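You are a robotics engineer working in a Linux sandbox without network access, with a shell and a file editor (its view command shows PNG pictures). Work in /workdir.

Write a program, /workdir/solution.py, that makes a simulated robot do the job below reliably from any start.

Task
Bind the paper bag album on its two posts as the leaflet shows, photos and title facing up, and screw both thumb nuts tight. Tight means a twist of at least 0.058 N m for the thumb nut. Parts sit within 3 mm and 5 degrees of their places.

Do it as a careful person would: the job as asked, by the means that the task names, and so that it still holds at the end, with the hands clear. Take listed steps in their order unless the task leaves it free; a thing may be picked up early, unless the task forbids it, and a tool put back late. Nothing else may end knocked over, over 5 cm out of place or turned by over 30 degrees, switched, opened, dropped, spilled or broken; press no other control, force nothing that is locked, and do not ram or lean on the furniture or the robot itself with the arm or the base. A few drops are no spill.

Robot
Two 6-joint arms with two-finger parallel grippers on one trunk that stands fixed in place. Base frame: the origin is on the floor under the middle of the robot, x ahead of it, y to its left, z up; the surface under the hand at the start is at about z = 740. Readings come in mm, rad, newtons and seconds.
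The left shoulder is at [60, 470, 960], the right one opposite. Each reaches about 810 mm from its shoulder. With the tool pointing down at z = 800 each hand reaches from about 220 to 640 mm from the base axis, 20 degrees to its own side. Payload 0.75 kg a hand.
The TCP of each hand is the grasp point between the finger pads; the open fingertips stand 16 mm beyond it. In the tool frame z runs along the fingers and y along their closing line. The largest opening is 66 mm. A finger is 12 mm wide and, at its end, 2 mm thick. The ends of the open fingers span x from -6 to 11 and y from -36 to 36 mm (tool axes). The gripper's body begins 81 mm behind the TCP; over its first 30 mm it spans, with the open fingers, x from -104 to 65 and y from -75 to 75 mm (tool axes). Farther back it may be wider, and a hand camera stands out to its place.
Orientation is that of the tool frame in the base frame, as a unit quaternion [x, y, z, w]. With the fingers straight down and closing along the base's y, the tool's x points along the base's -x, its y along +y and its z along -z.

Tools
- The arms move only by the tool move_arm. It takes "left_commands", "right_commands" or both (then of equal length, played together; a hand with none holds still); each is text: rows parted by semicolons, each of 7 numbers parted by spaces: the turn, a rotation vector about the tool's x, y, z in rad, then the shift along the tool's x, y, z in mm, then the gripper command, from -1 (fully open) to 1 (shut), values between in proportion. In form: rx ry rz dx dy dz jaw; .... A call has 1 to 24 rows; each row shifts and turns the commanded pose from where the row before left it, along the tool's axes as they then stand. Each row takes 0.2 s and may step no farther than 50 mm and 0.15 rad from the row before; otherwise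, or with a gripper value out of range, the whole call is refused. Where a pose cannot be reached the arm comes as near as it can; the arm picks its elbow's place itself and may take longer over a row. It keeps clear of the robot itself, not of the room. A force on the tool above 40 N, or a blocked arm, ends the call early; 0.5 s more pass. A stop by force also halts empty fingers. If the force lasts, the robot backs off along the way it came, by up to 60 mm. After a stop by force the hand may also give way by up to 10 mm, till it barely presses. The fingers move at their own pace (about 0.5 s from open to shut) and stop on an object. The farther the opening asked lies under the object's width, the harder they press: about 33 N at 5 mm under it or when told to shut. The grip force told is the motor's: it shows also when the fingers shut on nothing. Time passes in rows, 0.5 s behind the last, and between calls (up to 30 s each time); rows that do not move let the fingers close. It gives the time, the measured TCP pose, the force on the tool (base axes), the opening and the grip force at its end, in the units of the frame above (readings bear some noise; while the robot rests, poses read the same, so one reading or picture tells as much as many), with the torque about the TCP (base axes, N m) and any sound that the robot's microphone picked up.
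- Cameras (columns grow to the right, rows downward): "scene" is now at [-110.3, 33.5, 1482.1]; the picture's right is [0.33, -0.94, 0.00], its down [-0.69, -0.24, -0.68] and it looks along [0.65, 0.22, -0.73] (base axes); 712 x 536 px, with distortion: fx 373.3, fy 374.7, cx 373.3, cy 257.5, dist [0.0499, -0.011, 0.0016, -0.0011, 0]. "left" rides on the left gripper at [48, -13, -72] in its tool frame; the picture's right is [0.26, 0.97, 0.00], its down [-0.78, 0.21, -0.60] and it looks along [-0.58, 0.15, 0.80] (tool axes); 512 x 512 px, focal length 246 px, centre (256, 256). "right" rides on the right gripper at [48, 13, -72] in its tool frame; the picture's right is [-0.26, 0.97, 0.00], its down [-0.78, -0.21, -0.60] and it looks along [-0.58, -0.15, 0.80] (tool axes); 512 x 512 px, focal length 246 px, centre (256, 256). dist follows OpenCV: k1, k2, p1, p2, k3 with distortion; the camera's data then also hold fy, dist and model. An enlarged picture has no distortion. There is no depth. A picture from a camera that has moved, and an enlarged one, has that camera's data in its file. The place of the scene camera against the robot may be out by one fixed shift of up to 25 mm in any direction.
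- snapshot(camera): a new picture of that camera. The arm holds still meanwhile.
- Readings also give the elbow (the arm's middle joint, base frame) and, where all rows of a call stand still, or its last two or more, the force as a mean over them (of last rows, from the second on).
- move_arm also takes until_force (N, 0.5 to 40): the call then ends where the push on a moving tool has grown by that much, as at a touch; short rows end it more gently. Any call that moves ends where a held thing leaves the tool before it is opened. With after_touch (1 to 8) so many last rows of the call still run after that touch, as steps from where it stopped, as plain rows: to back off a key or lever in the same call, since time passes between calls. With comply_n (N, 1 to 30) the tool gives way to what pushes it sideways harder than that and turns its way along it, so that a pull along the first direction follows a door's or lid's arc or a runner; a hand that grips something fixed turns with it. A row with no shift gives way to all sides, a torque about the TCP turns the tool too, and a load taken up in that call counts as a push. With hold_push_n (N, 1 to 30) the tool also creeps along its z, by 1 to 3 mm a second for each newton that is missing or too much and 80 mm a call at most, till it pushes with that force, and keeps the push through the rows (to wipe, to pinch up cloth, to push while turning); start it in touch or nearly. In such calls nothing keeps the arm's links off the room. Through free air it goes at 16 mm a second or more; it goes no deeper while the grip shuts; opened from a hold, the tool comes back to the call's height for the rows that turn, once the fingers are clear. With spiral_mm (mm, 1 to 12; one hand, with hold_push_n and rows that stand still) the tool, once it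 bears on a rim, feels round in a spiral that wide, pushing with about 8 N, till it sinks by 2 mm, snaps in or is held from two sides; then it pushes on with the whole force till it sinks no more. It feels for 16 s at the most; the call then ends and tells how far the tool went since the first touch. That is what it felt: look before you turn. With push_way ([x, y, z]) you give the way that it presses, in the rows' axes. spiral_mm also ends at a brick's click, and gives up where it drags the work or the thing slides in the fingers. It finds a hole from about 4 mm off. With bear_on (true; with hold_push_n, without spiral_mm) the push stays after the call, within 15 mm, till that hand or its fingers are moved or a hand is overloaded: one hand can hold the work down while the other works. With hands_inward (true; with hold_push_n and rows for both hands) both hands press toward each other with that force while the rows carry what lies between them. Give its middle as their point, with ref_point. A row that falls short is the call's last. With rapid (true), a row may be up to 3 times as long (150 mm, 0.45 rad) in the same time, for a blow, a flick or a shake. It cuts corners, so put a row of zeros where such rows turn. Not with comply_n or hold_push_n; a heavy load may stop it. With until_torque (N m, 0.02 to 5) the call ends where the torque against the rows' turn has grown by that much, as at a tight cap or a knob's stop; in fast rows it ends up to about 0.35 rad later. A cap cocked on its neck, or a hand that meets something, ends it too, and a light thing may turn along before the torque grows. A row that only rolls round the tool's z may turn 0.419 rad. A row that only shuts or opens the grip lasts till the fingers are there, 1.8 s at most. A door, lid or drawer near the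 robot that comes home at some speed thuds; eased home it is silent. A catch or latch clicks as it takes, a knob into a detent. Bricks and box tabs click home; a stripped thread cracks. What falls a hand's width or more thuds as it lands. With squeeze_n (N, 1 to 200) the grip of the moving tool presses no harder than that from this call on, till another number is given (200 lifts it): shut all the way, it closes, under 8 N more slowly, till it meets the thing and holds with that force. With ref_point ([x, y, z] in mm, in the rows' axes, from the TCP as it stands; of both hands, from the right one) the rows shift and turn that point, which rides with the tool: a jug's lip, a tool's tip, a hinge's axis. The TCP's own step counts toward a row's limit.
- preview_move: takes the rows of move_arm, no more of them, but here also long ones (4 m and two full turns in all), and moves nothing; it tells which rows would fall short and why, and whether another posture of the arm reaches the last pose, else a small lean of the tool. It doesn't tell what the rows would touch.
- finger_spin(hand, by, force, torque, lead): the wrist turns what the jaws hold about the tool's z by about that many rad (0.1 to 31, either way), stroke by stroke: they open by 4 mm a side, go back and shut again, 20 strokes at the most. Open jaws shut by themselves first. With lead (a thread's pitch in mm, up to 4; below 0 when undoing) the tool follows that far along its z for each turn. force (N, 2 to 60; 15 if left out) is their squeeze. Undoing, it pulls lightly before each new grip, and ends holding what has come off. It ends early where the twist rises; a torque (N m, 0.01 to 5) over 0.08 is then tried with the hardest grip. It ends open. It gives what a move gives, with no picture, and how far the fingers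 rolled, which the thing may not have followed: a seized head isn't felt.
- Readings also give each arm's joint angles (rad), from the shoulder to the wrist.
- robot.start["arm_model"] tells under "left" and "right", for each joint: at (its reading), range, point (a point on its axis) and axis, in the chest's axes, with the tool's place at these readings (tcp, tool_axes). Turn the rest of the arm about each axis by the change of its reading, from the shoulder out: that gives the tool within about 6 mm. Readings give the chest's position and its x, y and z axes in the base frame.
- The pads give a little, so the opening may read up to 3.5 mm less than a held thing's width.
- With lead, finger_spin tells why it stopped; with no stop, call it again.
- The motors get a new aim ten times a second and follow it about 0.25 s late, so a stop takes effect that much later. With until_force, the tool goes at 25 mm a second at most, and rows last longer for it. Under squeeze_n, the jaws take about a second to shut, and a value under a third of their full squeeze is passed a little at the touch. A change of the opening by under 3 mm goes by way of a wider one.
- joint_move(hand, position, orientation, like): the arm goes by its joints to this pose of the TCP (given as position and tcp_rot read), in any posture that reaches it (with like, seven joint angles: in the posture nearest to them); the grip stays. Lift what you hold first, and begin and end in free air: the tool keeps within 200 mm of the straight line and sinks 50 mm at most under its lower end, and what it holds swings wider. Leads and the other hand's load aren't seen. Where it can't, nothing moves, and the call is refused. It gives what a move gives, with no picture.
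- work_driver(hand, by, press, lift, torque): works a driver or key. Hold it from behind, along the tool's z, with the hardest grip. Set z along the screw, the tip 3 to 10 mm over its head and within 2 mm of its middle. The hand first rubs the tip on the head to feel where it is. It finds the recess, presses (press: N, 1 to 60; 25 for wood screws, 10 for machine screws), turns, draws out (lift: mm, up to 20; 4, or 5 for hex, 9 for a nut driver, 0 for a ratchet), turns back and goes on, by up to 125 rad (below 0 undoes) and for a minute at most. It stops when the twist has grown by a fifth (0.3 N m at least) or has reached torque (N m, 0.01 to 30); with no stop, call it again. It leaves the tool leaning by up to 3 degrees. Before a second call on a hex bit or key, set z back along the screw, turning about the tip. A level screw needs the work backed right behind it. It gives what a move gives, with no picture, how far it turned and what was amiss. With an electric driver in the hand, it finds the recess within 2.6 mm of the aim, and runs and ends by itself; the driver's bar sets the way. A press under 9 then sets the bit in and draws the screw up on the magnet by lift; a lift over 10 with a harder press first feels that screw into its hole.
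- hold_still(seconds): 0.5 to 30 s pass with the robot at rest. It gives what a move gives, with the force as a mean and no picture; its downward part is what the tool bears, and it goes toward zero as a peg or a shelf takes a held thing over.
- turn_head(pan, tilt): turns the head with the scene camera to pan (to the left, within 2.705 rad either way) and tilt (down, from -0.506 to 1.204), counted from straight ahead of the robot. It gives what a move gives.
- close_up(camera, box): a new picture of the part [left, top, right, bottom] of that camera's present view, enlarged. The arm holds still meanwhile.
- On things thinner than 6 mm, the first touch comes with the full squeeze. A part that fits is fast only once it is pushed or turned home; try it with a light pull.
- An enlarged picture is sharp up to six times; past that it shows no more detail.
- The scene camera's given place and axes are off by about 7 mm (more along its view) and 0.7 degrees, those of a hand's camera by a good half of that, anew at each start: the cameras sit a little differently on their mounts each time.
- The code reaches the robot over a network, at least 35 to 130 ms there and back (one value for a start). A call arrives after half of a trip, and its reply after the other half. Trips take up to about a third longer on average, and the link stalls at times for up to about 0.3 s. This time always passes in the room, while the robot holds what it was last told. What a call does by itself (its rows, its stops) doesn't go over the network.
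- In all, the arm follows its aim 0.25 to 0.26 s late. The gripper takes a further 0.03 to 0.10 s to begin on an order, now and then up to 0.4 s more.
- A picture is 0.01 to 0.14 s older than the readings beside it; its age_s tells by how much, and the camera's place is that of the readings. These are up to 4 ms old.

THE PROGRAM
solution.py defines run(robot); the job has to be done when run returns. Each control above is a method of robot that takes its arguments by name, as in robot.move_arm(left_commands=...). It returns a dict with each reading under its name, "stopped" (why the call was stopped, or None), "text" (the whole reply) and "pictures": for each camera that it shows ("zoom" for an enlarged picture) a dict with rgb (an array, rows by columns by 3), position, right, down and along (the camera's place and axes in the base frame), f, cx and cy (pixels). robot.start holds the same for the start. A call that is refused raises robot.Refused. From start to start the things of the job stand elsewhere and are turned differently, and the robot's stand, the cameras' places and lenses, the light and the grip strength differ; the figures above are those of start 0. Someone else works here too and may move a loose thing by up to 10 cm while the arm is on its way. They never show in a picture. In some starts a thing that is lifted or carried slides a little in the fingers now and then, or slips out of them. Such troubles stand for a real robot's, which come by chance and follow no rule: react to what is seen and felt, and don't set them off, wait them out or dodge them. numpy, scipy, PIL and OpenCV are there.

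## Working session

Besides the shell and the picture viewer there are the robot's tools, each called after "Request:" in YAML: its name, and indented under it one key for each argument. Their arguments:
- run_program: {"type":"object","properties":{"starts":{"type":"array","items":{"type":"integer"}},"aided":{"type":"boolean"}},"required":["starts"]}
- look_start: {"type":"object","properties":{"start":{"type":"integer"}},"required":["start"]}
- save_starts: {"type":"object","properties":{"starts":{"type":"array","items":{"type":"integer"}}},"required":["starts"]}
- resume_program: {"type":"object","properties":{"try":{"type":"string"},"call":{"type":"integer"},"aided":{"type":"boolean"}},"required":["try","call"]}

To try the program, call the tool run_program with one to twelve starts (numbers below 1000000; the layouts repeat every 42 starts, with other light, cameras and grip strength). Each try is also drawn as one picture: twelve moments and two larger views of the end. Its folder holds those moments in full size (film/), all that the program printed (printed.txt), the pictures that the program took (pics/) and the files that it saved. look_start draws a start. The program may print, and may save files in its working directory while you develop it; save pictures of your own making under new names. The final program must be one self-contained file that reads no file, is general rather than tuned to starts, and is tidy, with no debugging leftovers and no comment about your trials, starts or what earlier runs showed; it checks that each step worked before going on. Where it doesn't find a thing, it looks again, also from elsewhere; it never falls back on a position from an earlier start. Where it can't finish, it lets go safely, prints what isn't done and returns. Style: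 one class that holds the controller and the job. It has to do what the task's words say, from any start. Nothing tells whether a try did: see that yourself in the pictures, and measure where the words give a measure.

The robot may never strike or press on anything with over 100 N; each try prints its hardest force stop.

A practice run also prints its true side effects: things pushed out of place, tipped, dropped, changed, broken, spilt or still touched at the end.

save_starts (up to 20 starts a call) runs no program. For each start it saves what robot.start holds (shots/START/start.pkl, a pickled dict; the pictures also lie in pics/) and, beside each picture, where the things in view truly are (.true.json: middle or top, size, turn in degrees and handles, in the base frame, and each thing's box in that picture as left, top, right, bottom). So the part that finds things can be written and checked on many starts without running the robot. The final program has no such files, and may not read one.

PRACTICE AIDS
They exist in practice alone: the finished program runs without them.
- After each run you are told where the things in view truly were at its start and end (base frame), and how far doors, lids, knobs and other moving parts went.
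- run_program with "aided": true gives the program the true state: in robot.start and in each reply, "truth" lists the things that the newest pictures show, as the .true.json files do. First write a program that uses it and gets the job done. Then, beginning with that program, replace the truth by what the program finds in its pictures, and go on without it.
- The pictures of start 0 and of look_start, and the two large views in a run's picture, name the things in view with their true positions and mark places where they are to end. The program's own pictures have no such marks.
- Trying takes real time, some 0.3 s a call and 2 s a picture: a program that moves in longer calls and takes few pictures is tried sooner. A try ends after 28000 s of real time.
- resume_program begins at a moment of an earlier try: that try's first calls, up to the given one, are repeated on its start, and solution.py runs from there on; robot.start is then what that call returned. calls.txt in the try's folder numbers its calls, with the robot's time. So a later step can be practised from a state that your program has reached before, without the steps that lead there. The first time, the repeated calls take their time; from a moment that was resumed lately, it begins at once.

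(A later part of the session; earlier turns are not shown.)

```bash
cd /workdir; ls; wc -l src/*; cat /tmp/bash_jobs.1000/2b6ffb87b66e/stdout | tail -50
```

```text
dev
out.txt
pics
runs
shots
solution.py
src
start0
   112 src/00_head.py
    31 src/05_init.py
   204 src/10_arm.py
   225 src/20_see.py
   240 src/30_plan.py
   207 src/40_match.py
   240 src/45_survey.py
   118 src/50_grip.py
    70 src/60_hold.py
   114 src/70_sheets.py
   135 src/75_loose.py
   143 src/80_nuts.py
    72 src/90_job.py
  1911 total
0 [465 180] sL1/16 sL1/16 sL1/16 sL1/16 nL1/30 nL10/-40* nL1/30 47s
1 [465 180] sL1/16 sL1/16 sL1/16 sL1/8 nL1/30 nL1/30 38s
2 [415 130] sL1/16 sL1/16 sL1/16 sL2/8 nL1/30 nL1/30 39s
3 [465 180] EARLY nL33/153k0.4*!-0.6[199 -42 746]-160 sL1/16 sL1/16 sL1/16 sL1/16 nL1/30 nL11/126* nL1/36 61s
4 [465 -20] sL2/24 sL2/24 sL2/24 sR7/35 nL1/30 nR1/30 28s
5 [515 -20] sL3/35 sL3/30 sL6/24 sR13/16* sL3/35 nL2/39 nL6/25 13s
6 [515  30] sL1/24 sL2/24 sL3/24 sR15/-32k0.3* sL1/24 nL1/30 nL1/30 22s
7 [465 130] sL1/16 sL1/16 sL1/16 sL1/16 nL1/30 nL4/10 42s
8 [465  80] sL1/16 sL1/16 sL2/8 sL3/16 nL1/30 nR8/20* nL1/30 48s
9 [515  30] sL1/24 sL1/24 sL1/24 sL1/24 nL3/30 nR8/-24* nL1/30 25s
10 [415 130] sL1/16 sL1/16 sL1/16 sL2/16 nL1/30 nL15/0* nL1/30 53s
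11 [465 180] sL1/16 sL1/16 sL1/16 sL1/16 nL1/30 nL1/30 46s
12 [465 180] sL1/16 sL1/16 sL1/16 sL2/0 nL1/30 nL10/10 47s
13 [465  30] sL1/16 sL1/16 sL2/16 sL2/8 nL1/30 nL1/30 30s
14 [465 -70] sR2/30 sL4/39 sL5/39 sR13/-8* sR2/30 nR1/30 nL5/25 26s
15 [465  80] sL1/16 sL1/16 sL1/16 sL1/16 nL1/30 nR8/-15* nL1/30 49s
16 [465  80] EARLY nL20/-24k0.4*!-0.6[129  15 764]0 sL1/16 sL1/16 sL1/16 sL1/16 nL1/30 nL1/30 47s
17 [415 -70] EARLY nR13/-21k0.2* sR1/16 sL2/30 sL2/30 sL3/24 nR1/30 nL1/30 35s
18 [465 -20] sL2/24 sL2/24 sL3/30 sL7/24k0.3 nL1/30 nL1/30 23s
19 [465 -20] sL2/24 sL2/24 sL2/24 sL12/39k0.6 nL1/30 nL1/30 22s
20 [465 -20] sL2/24 sL2/24 sR6/39 sR24/-32k0.9*!-0.6[155 -41 760]93 sL2/24 nL1/30 nL1/30 23s
21 [515  80] sL1/16 sL1/16 sL1/16 sL1/16 nL1/30 nL1/30 19s
22 [515  30] sL1/24 sL6/24k0.3 sL6/-16 sR16/-48k0.3*[  88 -126  760]-11 sL1/24 nL1/30 nL9/-70* nL1/30 29s
23 [465  30] sL1/16 sL1/16 sL1/16 sL1/16 nL1/30 nL1/30 32s
24 [465  80] EARLY nL99/-54k0.4!-0.6[119 -12 764]0 sL1/16 sL1/16 sL1/16 sL1/16 nL1/30 nL99/-54k0.4!-0.6[119 -12 764]0 45s
25 [465  30] sL1/16 sL1/16 sL1/16 sL1/16 nL1/36 nR2/36 19s
26 [465  80] sL1/16 sL1/16 sL1/16 sL1/16 nL1/30 nL1/30 25s
27 [465  80] sL1/16 sL1/16 sL1/16 sL99/-48k0.9!-0.6[ 145 -100  760]81 nL1/30 nL1/30 35s
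28 [465  80] sL1/16 sL1/16 sL5/16k0.3 sL6/24k0.3 nL1/30 nL1/30 30s
29 [465  80] sL1/16 sL1/16 sL1/16 sL8/8 nL1/30 nL1/30 35s
30 [465 -20] sL2/24 sL2/24 sL3/16 sL4/24 nL1/30 nL1/30 25s
31 [465 130] sL1/16 sL1/16 sL1/16 sL1/16 nL1/30 nL1/30 41s
32 [515 -20] sL3/35 sL3/35 sL3/35 sL11/39k0.6 nL2/39 nL1/30 22s
33 [515 -20] sL3/35 sL5/39 sL6/24 sL11/39k0.6 nL2/39 nR2/36 23s
34 [465 -20] sL2/24 sL2/24 sL2/24 sL2/24 nL1/30 nL1/36 22s
35 [465  30] sL1/16 sL1/16 sL1/16 sL4/-8 nL1/30 nL1/30 27s
36 [465  80] sL1/16 sL1/16 sL1/16 sR11/24* sL1/16 nL1/30 nL1/30 33s
37 [415  80] sL1/16 sL1/16 sL1/16 sL1/16 nL1/30 nL2/25 40s
38 [415  80] sL1/16 sL1/16 sL1/16 sL2/8 nL1/30 nL1/30 53s
39 [465  80] sL1/16 sL1/16 sL1/16 sL1/16 nL1/30 nL1/30 41s
40 [515 -70] sL9/39 sL10/39 sR11/39k0.3 sL12/39 nR12/126* nR3/39 nL5/39 35s
41 [465 -20] sL2/24 sL2/24 sL2/24 sL6/24k0.3 nL1/30 nL1/30 30s
```

```bash
cd /workdir; cat src/00_head* src/05_init* src/10_arm*
```

```text
"""Binds a paper bag album on its two posts with a two-armed robot.

All places are in mm in the board's frame: x and y from the middle of the
cutting board, z as in the robot's base frame.
"""
from types import SimpleNamespace

import cv2
import numpy as np
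from scipy.spatial.transform import Rotation

X, Y, Z = np.eye(3)
DOWN = np.diag([-1.0, 1.0, -1.0])

# The arms.
UPPER_ARM, FOREARM, HAND = np.array([59.55, 0.0, 300.0]), 300.0, 199.7
JOINT_LOW = np.array([-3.0, -1.7, 0.42, -2.98, 0.25, -2.98])
JOINT_HIGH = np.array([3.0, 1.2, 2.9, 2.98, 2.12, 2.98])
OPENING = 66.0

# What is estimated for each arm: joint offsets, sag under weight, the camera's seat,
# the board's place and turn, and small joint offsets that hold only nearby.
OFFSET, SAG, SEAT, SEAT_TURN = slice(0, 6), slice(6, 10), slice(10, 13), slice(13, 16)
ORIGIN, YAW, NEARBY = slice(16, 19), 19, slice(20, 26)
SPREAD = np.r_[0.016, 0.008, 0.01, 0.04, 0.025, 0.045, [0.002] * 4, [4.0] * 3, [0.006] * 3,
               15.0, 15.0, 1.0, 0.01, [0.0009] * 6]

# The board and the grid printed on it, whose lines stray a little from their pitch.
TABLE, MAT, BOARD = 740.0, 758.0, np.array([165.0, 345.0])
PITCH, GRID = 25.4, np.array([0.0, 12.7])
STRAY = np.zeros((2, 41))
STRAY[0, 14:27] = [-.18, .03, .03, .08, -.13, .13, .15, .14, -.02, .19, -.18, -.18, -.36]
STRAY[1, 7:33] = [-.07, .12, -.33, -.22, -.02, .2, -.13, .02, .24, .46, -.14, .01, .21,
                  -.16, -.34, .06, -.31, -.09, -.21, .11, -.03, .17, -.07, .16, .01, .21]
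#CONST

Trouble = RuntimeError


def turn(vector):
    """Rotation matrices from rotation vectors."""
    return Rotation.from_rotvec(np.array(vector, float)).as_matrix()


def turn_of(matrix):
    """Rotation vectors from rotation matrices."""
    return Rotation.from_matrix(np.array(matrix)).as_rotvec()


def about(axis, angle):
    """Rotation matrices about a unit axis, for an angle or an array of angles."""
    k = np.cross(np.eye(3), axis)
    angle = np.asarray(angle, float)[..., None, None]
    return np.eye(3) + np.sin(angle) * k + (1 - np.cos(angle)) * (k @ k)


def norm(vector):
    return np.linalg.norm(vector, axis=-1)


def unit(vector):
    return vector / norm(vector)[..., None]


def apply(matrix, vector):
    return np.einsum('...ij,...j->...i', matrix, vector)


def lattice(*axes):
    """All combinations of the given values, one to a row."""
    return np.stack(np.meshgrid(*axes, indexing='ij'), -1).reshape(-1, len(axes)).astype(float)


def project(view, points):
    local = (np.asarray(points, float) - view.p) @ view.R
    return local[..., :2] / np.maximum(local[..., 2:], 1e-3) * view.f + view.c


def rays(view, pixels):
    flat = (np.asarray(pixels, float) - view.c) / view.f
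    return np.concatenate([flat, np.ones_like(flat[..., :1])], -1) @ view.R.T


def at_height(view, pixels, z):
    """Where the rays through these pixels meet a level plane."""
    way = rays(view, pixels)
    return view.p + way * ((z - view.p[2]) / np.minimum(way[..., 2:], -1e-6))


def in_view(view, points, margin=0):
    pixels = project(view, points)
    size = np.array(view.rgb.shape[1::-1])
    ahead = (np.asarray(points) - view.p) @ view.R[:, 2] > 5
    return ahead & (pixels > margin).all(-1) & (pixels < size - 1 - margin).all(-1)


def flatten(view, image, corner, across, down, size, how=cv2.INTER_LINEAR):
    """The picture as it lies on a plane: pixel (i, j) shows corner + i * across + j * down."""
    lens = np.array([[view.f, 0, view.c[0]], [0, view.f, view.c[1]], [0, 0, 1]])
    matrix = lens @ view.R.T @ np.stack([across, down, np.asarray(corner) - view.p], 1)
    return cv2.warpPerspective(image, matrix, tuple(int(n) for n in size), flags=how | cv2.WARP_INVERSE_MAP)


def changed(thing, **values):
    return SimpleNamespace(**{**vars(thing), **values})


def shrunk(view, factor):
    """The same view with a coarser picture."""
    rgb = cv2.resize(view.rgb, None, fx=1 / factor, fy=1 / factor, interpolation=cv2.INTER_AREA)
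    return changed(view, rgb=rgb, f=view.f / factor, c=(view.c + 0.5) / factor - 0.5, edges=None)
#FUNC
# What is fixed on the board: the rack's slots, the nest's outline and the two rails.
SLOTS, RACK, NEST = (-118.0, -60.0, -2.0, 56.0, 117.0), -235.0, ((-26, 106), (-72, 72))
ALBUM, RAILS, RAIL_ENDS = ((-18, 98), (-64, 64)), (8.0, 102.0), (141, 330)
BRACKETS = {'left brackets': (40, 74), 'right brackets': (-74, -40)}
#FUNC
def standing(slot):
    """A box round the sheet in a slot of the rack."""
    return block((SLOTS[slot] - 5, SLOTS[slot] + 5), (RACK - 57, RACK + 57), 886 if slot == 4 else 880)
class Part:
    def __init__(self, robot):
        self.robot, self.now = robot, robot.start
        self.left, self.right = self.arms = self.new_arm('left'), self.new_arm('right')
        self.things, self.loose, self.top, self.caution = {}, {}, 807.0, 1.0
        self.head, self.slots, self.drawn, self.numbers = None, None, None, iter(range(10 ** 6))
        self.chance, self.misses = np.random.default_rng(0), 0
        self.posts = np.array([[5.0, 52.0, TIPS], [75.0, 52.0, TIPS]])

    def furnish(self, origin):
        """Enters what stands at a fixed place on and round the board."""
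        self.things.update(table=block((-900, 900), (-1200, 1200), TABLE), board=box([0, 0, MAT - 20], [*BOARD, 20]),
                           stand=block((-900, 178 - origin[0]), (-1200, 1200), 835), nest=block(*NEST, 803),
                           stack=block(*ALBUM, self.top), **{name: block((-27, 107), y, 811) for name, y in BRACKETS.items()})
        heights = (TABLE, 752, 768, 790, 815, 845, 885, 940, 1010)
        for i, (foot, top) in enumerate(zip(heights, heights[1:])):
            self.things['leaflet%d' % i] = block((209 + 0.56 * (foot - TABLE), 600), (-420, 420), top)
        for i, (post, x) in enumerate(zip(self.posts, RAILS)):
            self.things['post%d' % i] = box(post - 25 * Z, [3, 3, 25])
            self.things['rail%d' % i] = block((x - 4, x + 4), RAIL_ENDS, 768)
        for i, x in enumerate(SLOTS):
            self.things['slot%d' % i] = block((x - 11, x + 11), (RACK - 63, RACK + 63), 777)
            self.things['sheet%d' % i] = standing(i)
class Part:
    # ------------------------------------------------------------------ the arms

    def new_arm(self, name):
        start = self.robot.start
        arm = SimpleNamespace(
            name=name, side=-1.0 if name == 'left' else 1.0,
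            shoulder=np.array(start['arm_model'][name]['point'][1]) + np.round(start['chest position']),
            state=np.zeros(26), doubt=np.diag(SPREAD ** 2), aim=None,
            trim=np.zeros((2, 6)), jaw=-1.0, held=None, gripped=0.0, best_score=0.0)
        arm.state[SAG] = 0.003
        arm.fixed_at = self.joints(arm)
        _, _, tcp, axes = self.chain(arm, arm.fixed_at)
        view = self.view_of(start['pictures'][name])
        arm.camera = changed(view, p=(view.p - tcp) @ axes, R=axes.T @ view.R, mat_tint=np.zeros(2))
        return arm

    def call(self, control, **arguments):
        reply = getattr(self.robot, control)(**arguments)
        if 'left_position' in reply:
            self.now = reply
        return reply

    @staticmethod
    def chain(arm, q):
        """Elbow, wrist, TCP and tool axes of the ideal arm, in the base frame."""
        q = np.asarray(q)
        waist = about(Z, arm.side * q[..., 0])
        elbow = arm.shoulder + waist @ about(Y, q[..., 1]) @ UPPER_ARM
        fore = waist @ about(Y, q[..., 1] + q[..., 2])
        wrist = elbow + FOREARM * fore[..., 2]
        axes = fore @ about(Z, arm.side * q[..., 3]) @ about(Y, q[..., 4]) @ about(Z, arm.side * q[..., 5])
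        return elbow, wrist, wrist + HAND * axes[..., 2], axes

    @staticmethod
    def unchain(arm, tcp, axes):
        """Joint angles of the ideal arm for poses in the base frame; out of reach it is stretched."""
        wrist = tcp - HAND * axes[..., 2] - arm.shoulder
        upper, crook = norm(UPPER_ARM), np.arctan2(UPPER_ARM[0], UPPER_ARM[2])
        heading = np.arctan2(wrist[..., 1], wrist[..., 0])
        bend = np.arccos(np.clip((norm(wrist) ** 2 - upper ** 2 - FOREARM ** 2) / (2 * upper * FOREARM), -1, 1))
        lean = (np.arctan2(norm(wrist[..., :2]), wrist[..., 2])
                - np.arctan2(FOREARM * np.sin(bend), upper + FOREARM * np.cos(bend)))
        rest = about(Y, -lean - bend) @ about(Z, -heading) @ axes
        return np.stack([arm.side * heading, lean - crook, bend + crook,
                         arm.side * np.arctan2(rest[..., 1, 2], rest[..., 0, 2]),
                         np.arccos(np.clip(rest[..., 2, 2], -1, 1)),
                         arm.side * np.arctan2(rest[..., 2, 1], -rest[..., 2, 0])], -1)

    @staticmethod
    def weights(arm, q):
        """How hard gravity turns the shoulder, the elbow and the first two wrist joints; about 1 at most."""
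        fore = q[..., 1] + q[..., 2]
        pitch = np.sin(fore) * np.cos(q[..., 4]) * np.cos(q[..., 3]) + np.cos(fore) * np.sin(q[..., 4])
        hand = np.sin(fore) * np.cos(q[..., 4]) + np.cos(fore) * np.sin(q[..., 4]) * np.cos(q[..., 3])
        elbow = 0.8 * np.sin(fore) + 0.2 * hand
        return np.stack([0.6 * np.sin(q[..., 1] + 0.2) + 0.4 * elbow, elbow,
                         -np.sin(fore) * np.sin(q[..., 4]) * np.sin(q[..., 3]), pitch], -1)

    def joints(self, arm):
        """The joint readings, refined by the finer reading of the TCP's place."""
        q = np.array(self.now[arm.name + '_joint angles'])[[0, 1, 3, 4, 5, 6]]
        tcp = self.chain(arm, q + np.vstack([np.zeros(6), 1e-5 * np.eye(6)]))[2]
        slope = (tcp[1:] - tcp[0]).T / 1e-5
        miss = self.now[arm.name + '_position'] - tcp[0]
        return q + slope.T @ np.linalg.solve(slope @ slope.T + 300.0 ** 2 * np.eye(3), miss)

    def bending(self, arm, q, state):
        """What the true joint angles have beyond those that are read."""
        extra = state[..., OFFSET] + state[..., NEARBY] + 0 * q
        extra[..., 1:5] += state[..., SAG] * self.weights(arm, q)
        return extra

    def links(self, arm, q, state=None):
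        """The true elbow, wrist, TCP and tool axes at these readings, in the board's frame."""
        state = arm.state if state is None else state
        *points, axes = self.chain(arm, q + self.bending(arm, q, state))
        back = about(Z, -state[..., YAW])
        return [apply(back, point - state[..., ORIGIN]) for point in points] + [back @ axes]

    def pose(self, arm, q=None):
        return self.links(arm, self.joints(arm) if q is None else q)[2:]

    def solve(self, arm, tcp, axes):
        """The readings at which the tool truly has these poses."""
        forth = about(Z, arm.state[YAW])
        q = self.unchain(arm, apply(forth, np.asarray(tcp, float)) + arm.state[ORIGIN], forth @ axes)
        return q - self.bending(arm, q - arm.state[OFFSET], arm.state)

    def lag(self, arm, q, way):
        """How far each joint comes to rest from its command, by the way it last moved; 0 for one at ease."""
        weight = np.r_[0.0, self.weights(arm, q), 0.0]
        sag = np.array([0, 28, 9, 8, 5, 0]) * weight + [0, 6, 0, 0, 0, 0]
        band = np.array([3.1, 7, 7, 2, 4.3, 3.3]) + np.array([0, 18, 2, 2, 0, 0]) * abs(weight)
        return (sag - way * band) / 1000 + arm.trim.mean(0) + way * (arm.trim[0] - arm.trim[1]) / 2

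    def take_up(self, arm):
        """Commands the pose where the arm stands, so that its command is known again."""
        q = self.joints(arm)
        arm.aim = q - self.lag(arm, q, 0)
        _, _, tcp, axes = self.chain(arm, arm.aim)
        try:
            self.call('joint_move', hand=arm.name, position=tcp.tolist(),
                      orientation=Rotation.from_matrix(axes).as_quat().tolist(), like=np.insert(arm.aim, 2, 0).tolist())
        except self.robot.Refused:
            arm.aim = q

    def send(self, arm, aims, jaws=None, **options):
        """Plays joint commands as rows of the tool; tells whether all of them were played."""
        jaws = [arm.jaw] * len(aims) if jaws is None else jaws
        rows, last = [], arm.aim
        for aim, jaw in zip(aims, jaws):
            _, _, ends, axes = self.chain(arm, np.array([last, aim]))
            count = int(max(norm(ends[1] - ends[0]) / 47, norm(turn_of(axes[0].T @ axes[1])) / 0.14)) + 1
            steps = np.linspace(last, aim, count + 1)
            _, _, tcp, axes = self.chain(arm, steps)
            for i in range(count):
                row = [*turn_of(axes[i].T @ axes[i + 1]), *((tcp[i + 1] - tcp[i]) @ axes[i]), jaw]
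                rows.append((' '.join('%.6f' % value for value in row), steps[i + 1], jaw))
            last = aim
        for first in range(0, len(rows), 24):
            some = rows[first:first + 24]
            reply = self.call('move_arm', **{arm.name + '_commands': ';'.join(row[0] for row in some)}, **options)
            _, arm.aim, arm.jaw = some[-1]
            short = reply['stopped'] or 'out of reach' in reply['text']
            if short:
                self.take_up(arm)
            if arm.held is not None and self.width(arm) < 0.4 * arm.gripped:
                arm.held = None
                raise Trouble('a part slipped out of the %s hand' % arm.name)
            if short:
                return False
        return True

    def follow(self, arm, path, pace=1.0, jaw=None, learn=True, **options):
        """Moves along finely spaced joint readings, leading each joint by its lag."""
        path = np.vstack([self.joints(arm), path])
        _, _, tcp, axes = self.chain(arm, path)
        cost = np.max([norm(np.diff(tcp, axis=0)) / 35, abs(np.diff(path, axis=0)).max(1) / 0.14,
                       norm(turn_of(axes[:-1].transpose(0, 2, 1) @ axes[1:])) / 0.11], 0)
        cost = np.r_[0, np.cumsum(cost + 1e-9)] / pace
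        count = int(cost[-1]) + 1
        shares = np.r_[0.4, np.ones(count - 1), 0.4] if count > 1 else np.ones(1)
        marks = np.cumsum(shares) / shares.sum() * cost[-1]
        points = np.stack([np.interp(marks, cost, joint) for joint in path.T], 1)
        aims, last, way = [], path[0], np.zeros(6)
        for point in points:
            moves = abs(point - last) > 4e-4
            way, last = np.where(moves, np.sign(point - last), way), np.where(moves, point, last)
            aims.append(point - self.lag(arm, point, way))
        done = self.send(arm, aims, None if jaw is None else [jaw] * len(aims), **options)
        if done and learn:
            miss = np.clip(self.joints(arm) - points[-1], -0.015, 0.015) * abs(way)
            arm.trim[(way < 0).astype(int), np.arange(6)] += np.array([0.2, 0.3, 0.15, 0.1, 0.1, 0.1]) * miss
            arm.trim = np.clip(arm.trim, -0.02, 0.02)
        return done

    def line(self, arm, start, end, count=24):
        """Joint readings along the straight way between two poses."""
        share = np.linspace(0, 1, count + 1)[1:, None]
        axes = start[1] @ turn(share * turn_of(start[1].T @ end[1]))
        return self.solve(arm, start[0] + share * (np.asarray(end[0]) - start[0]), axes)

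    def glide(self, arm, tcp, axes=None, **options):
        start = self.pose(arm)
        return self.follow(arm, self.line(arm, start, (tcp, start[1] if axes is None else axes)), **options)

    def slopes(self, arm, point):
        """The joints, a point that rides with the tool, the tool's axes, and how both follow each joint."""
        q = self.joints(arm)
        places, frames = self.pose(arm, q + np.vstack([np.zeros(6), 1e-5 * np.eye(6)]))
        places = places + frames @ point
        return q, places[0], frames[0], np.hstack([places[1:] - places[0], turn_of(frames[1:] @ frames[0].T)]).T / 1e-5

    def settle(self, arm, goal, axes, point, within=0.7, above=(-1.0, 1.0), slant=(0.025, 0.025, 0.012), tries=6):
        """Brings a point that rides with the tool to where the shoulder alone would lower it onto a goal.

        It ends between the given heights above the goal; what is left of the error sideways is given back.
        """
        for attempt in range(tries + 1):
            q, place, now, slope = self.slopes(arm, point)
            fall, height = slope[:3, 1] / slope[2, 1], place[2] - goal[2]
            aside, skew = goal + height * fall - place, turn_of(axes @ now.T)
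            square, level = (abs(skew) < slant).all(), above[0] < height < above[1]
            if norm(aside) < within and square and level or attempt == tries:
                return norm(aside)
            if square:
                step = np.r_[np.linalg.solve(slope[:3, :3], aside), np.zeros(3)]
            else:
                step = np.linalg.solve(slope, np.r_[aside, skew])
            landing = height + slope[2] @ step - slope[2, 1] * step[1]
            step[1] = 0 if above[0] < landing < above[1] else (np.mean(above) - landing) / slope[2, 1]
            step[[0, 2]] *= norm(slope[:2, [0, 2]].T) * abs(step[[0, 2]]) > 0.55 * within
            self.follow(arm, [q + step])

    def sink(self, arm, point, depth, rows=3, **options):
        """Lowers the tool by the shoulder alone, which leaves the other joints where they stick."""
        q, _, _, slope = self.slopes(arm, point)
        step = -depth / slope[2, 1] * np.eye(6)[1]
        return self.send(arm, np.linspace(q, q + step, rows + 1)[1:] - self.lag(arm, q, np.sign(step)), **options)

    def set_jaws(self, arm, width, rows=3, **options):
        self.send(arm, [arm.aim] * rows, [1 - 2 * width / OPENING] * rows, **options)
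        return self.now[arm.name + '_grip_width']
```

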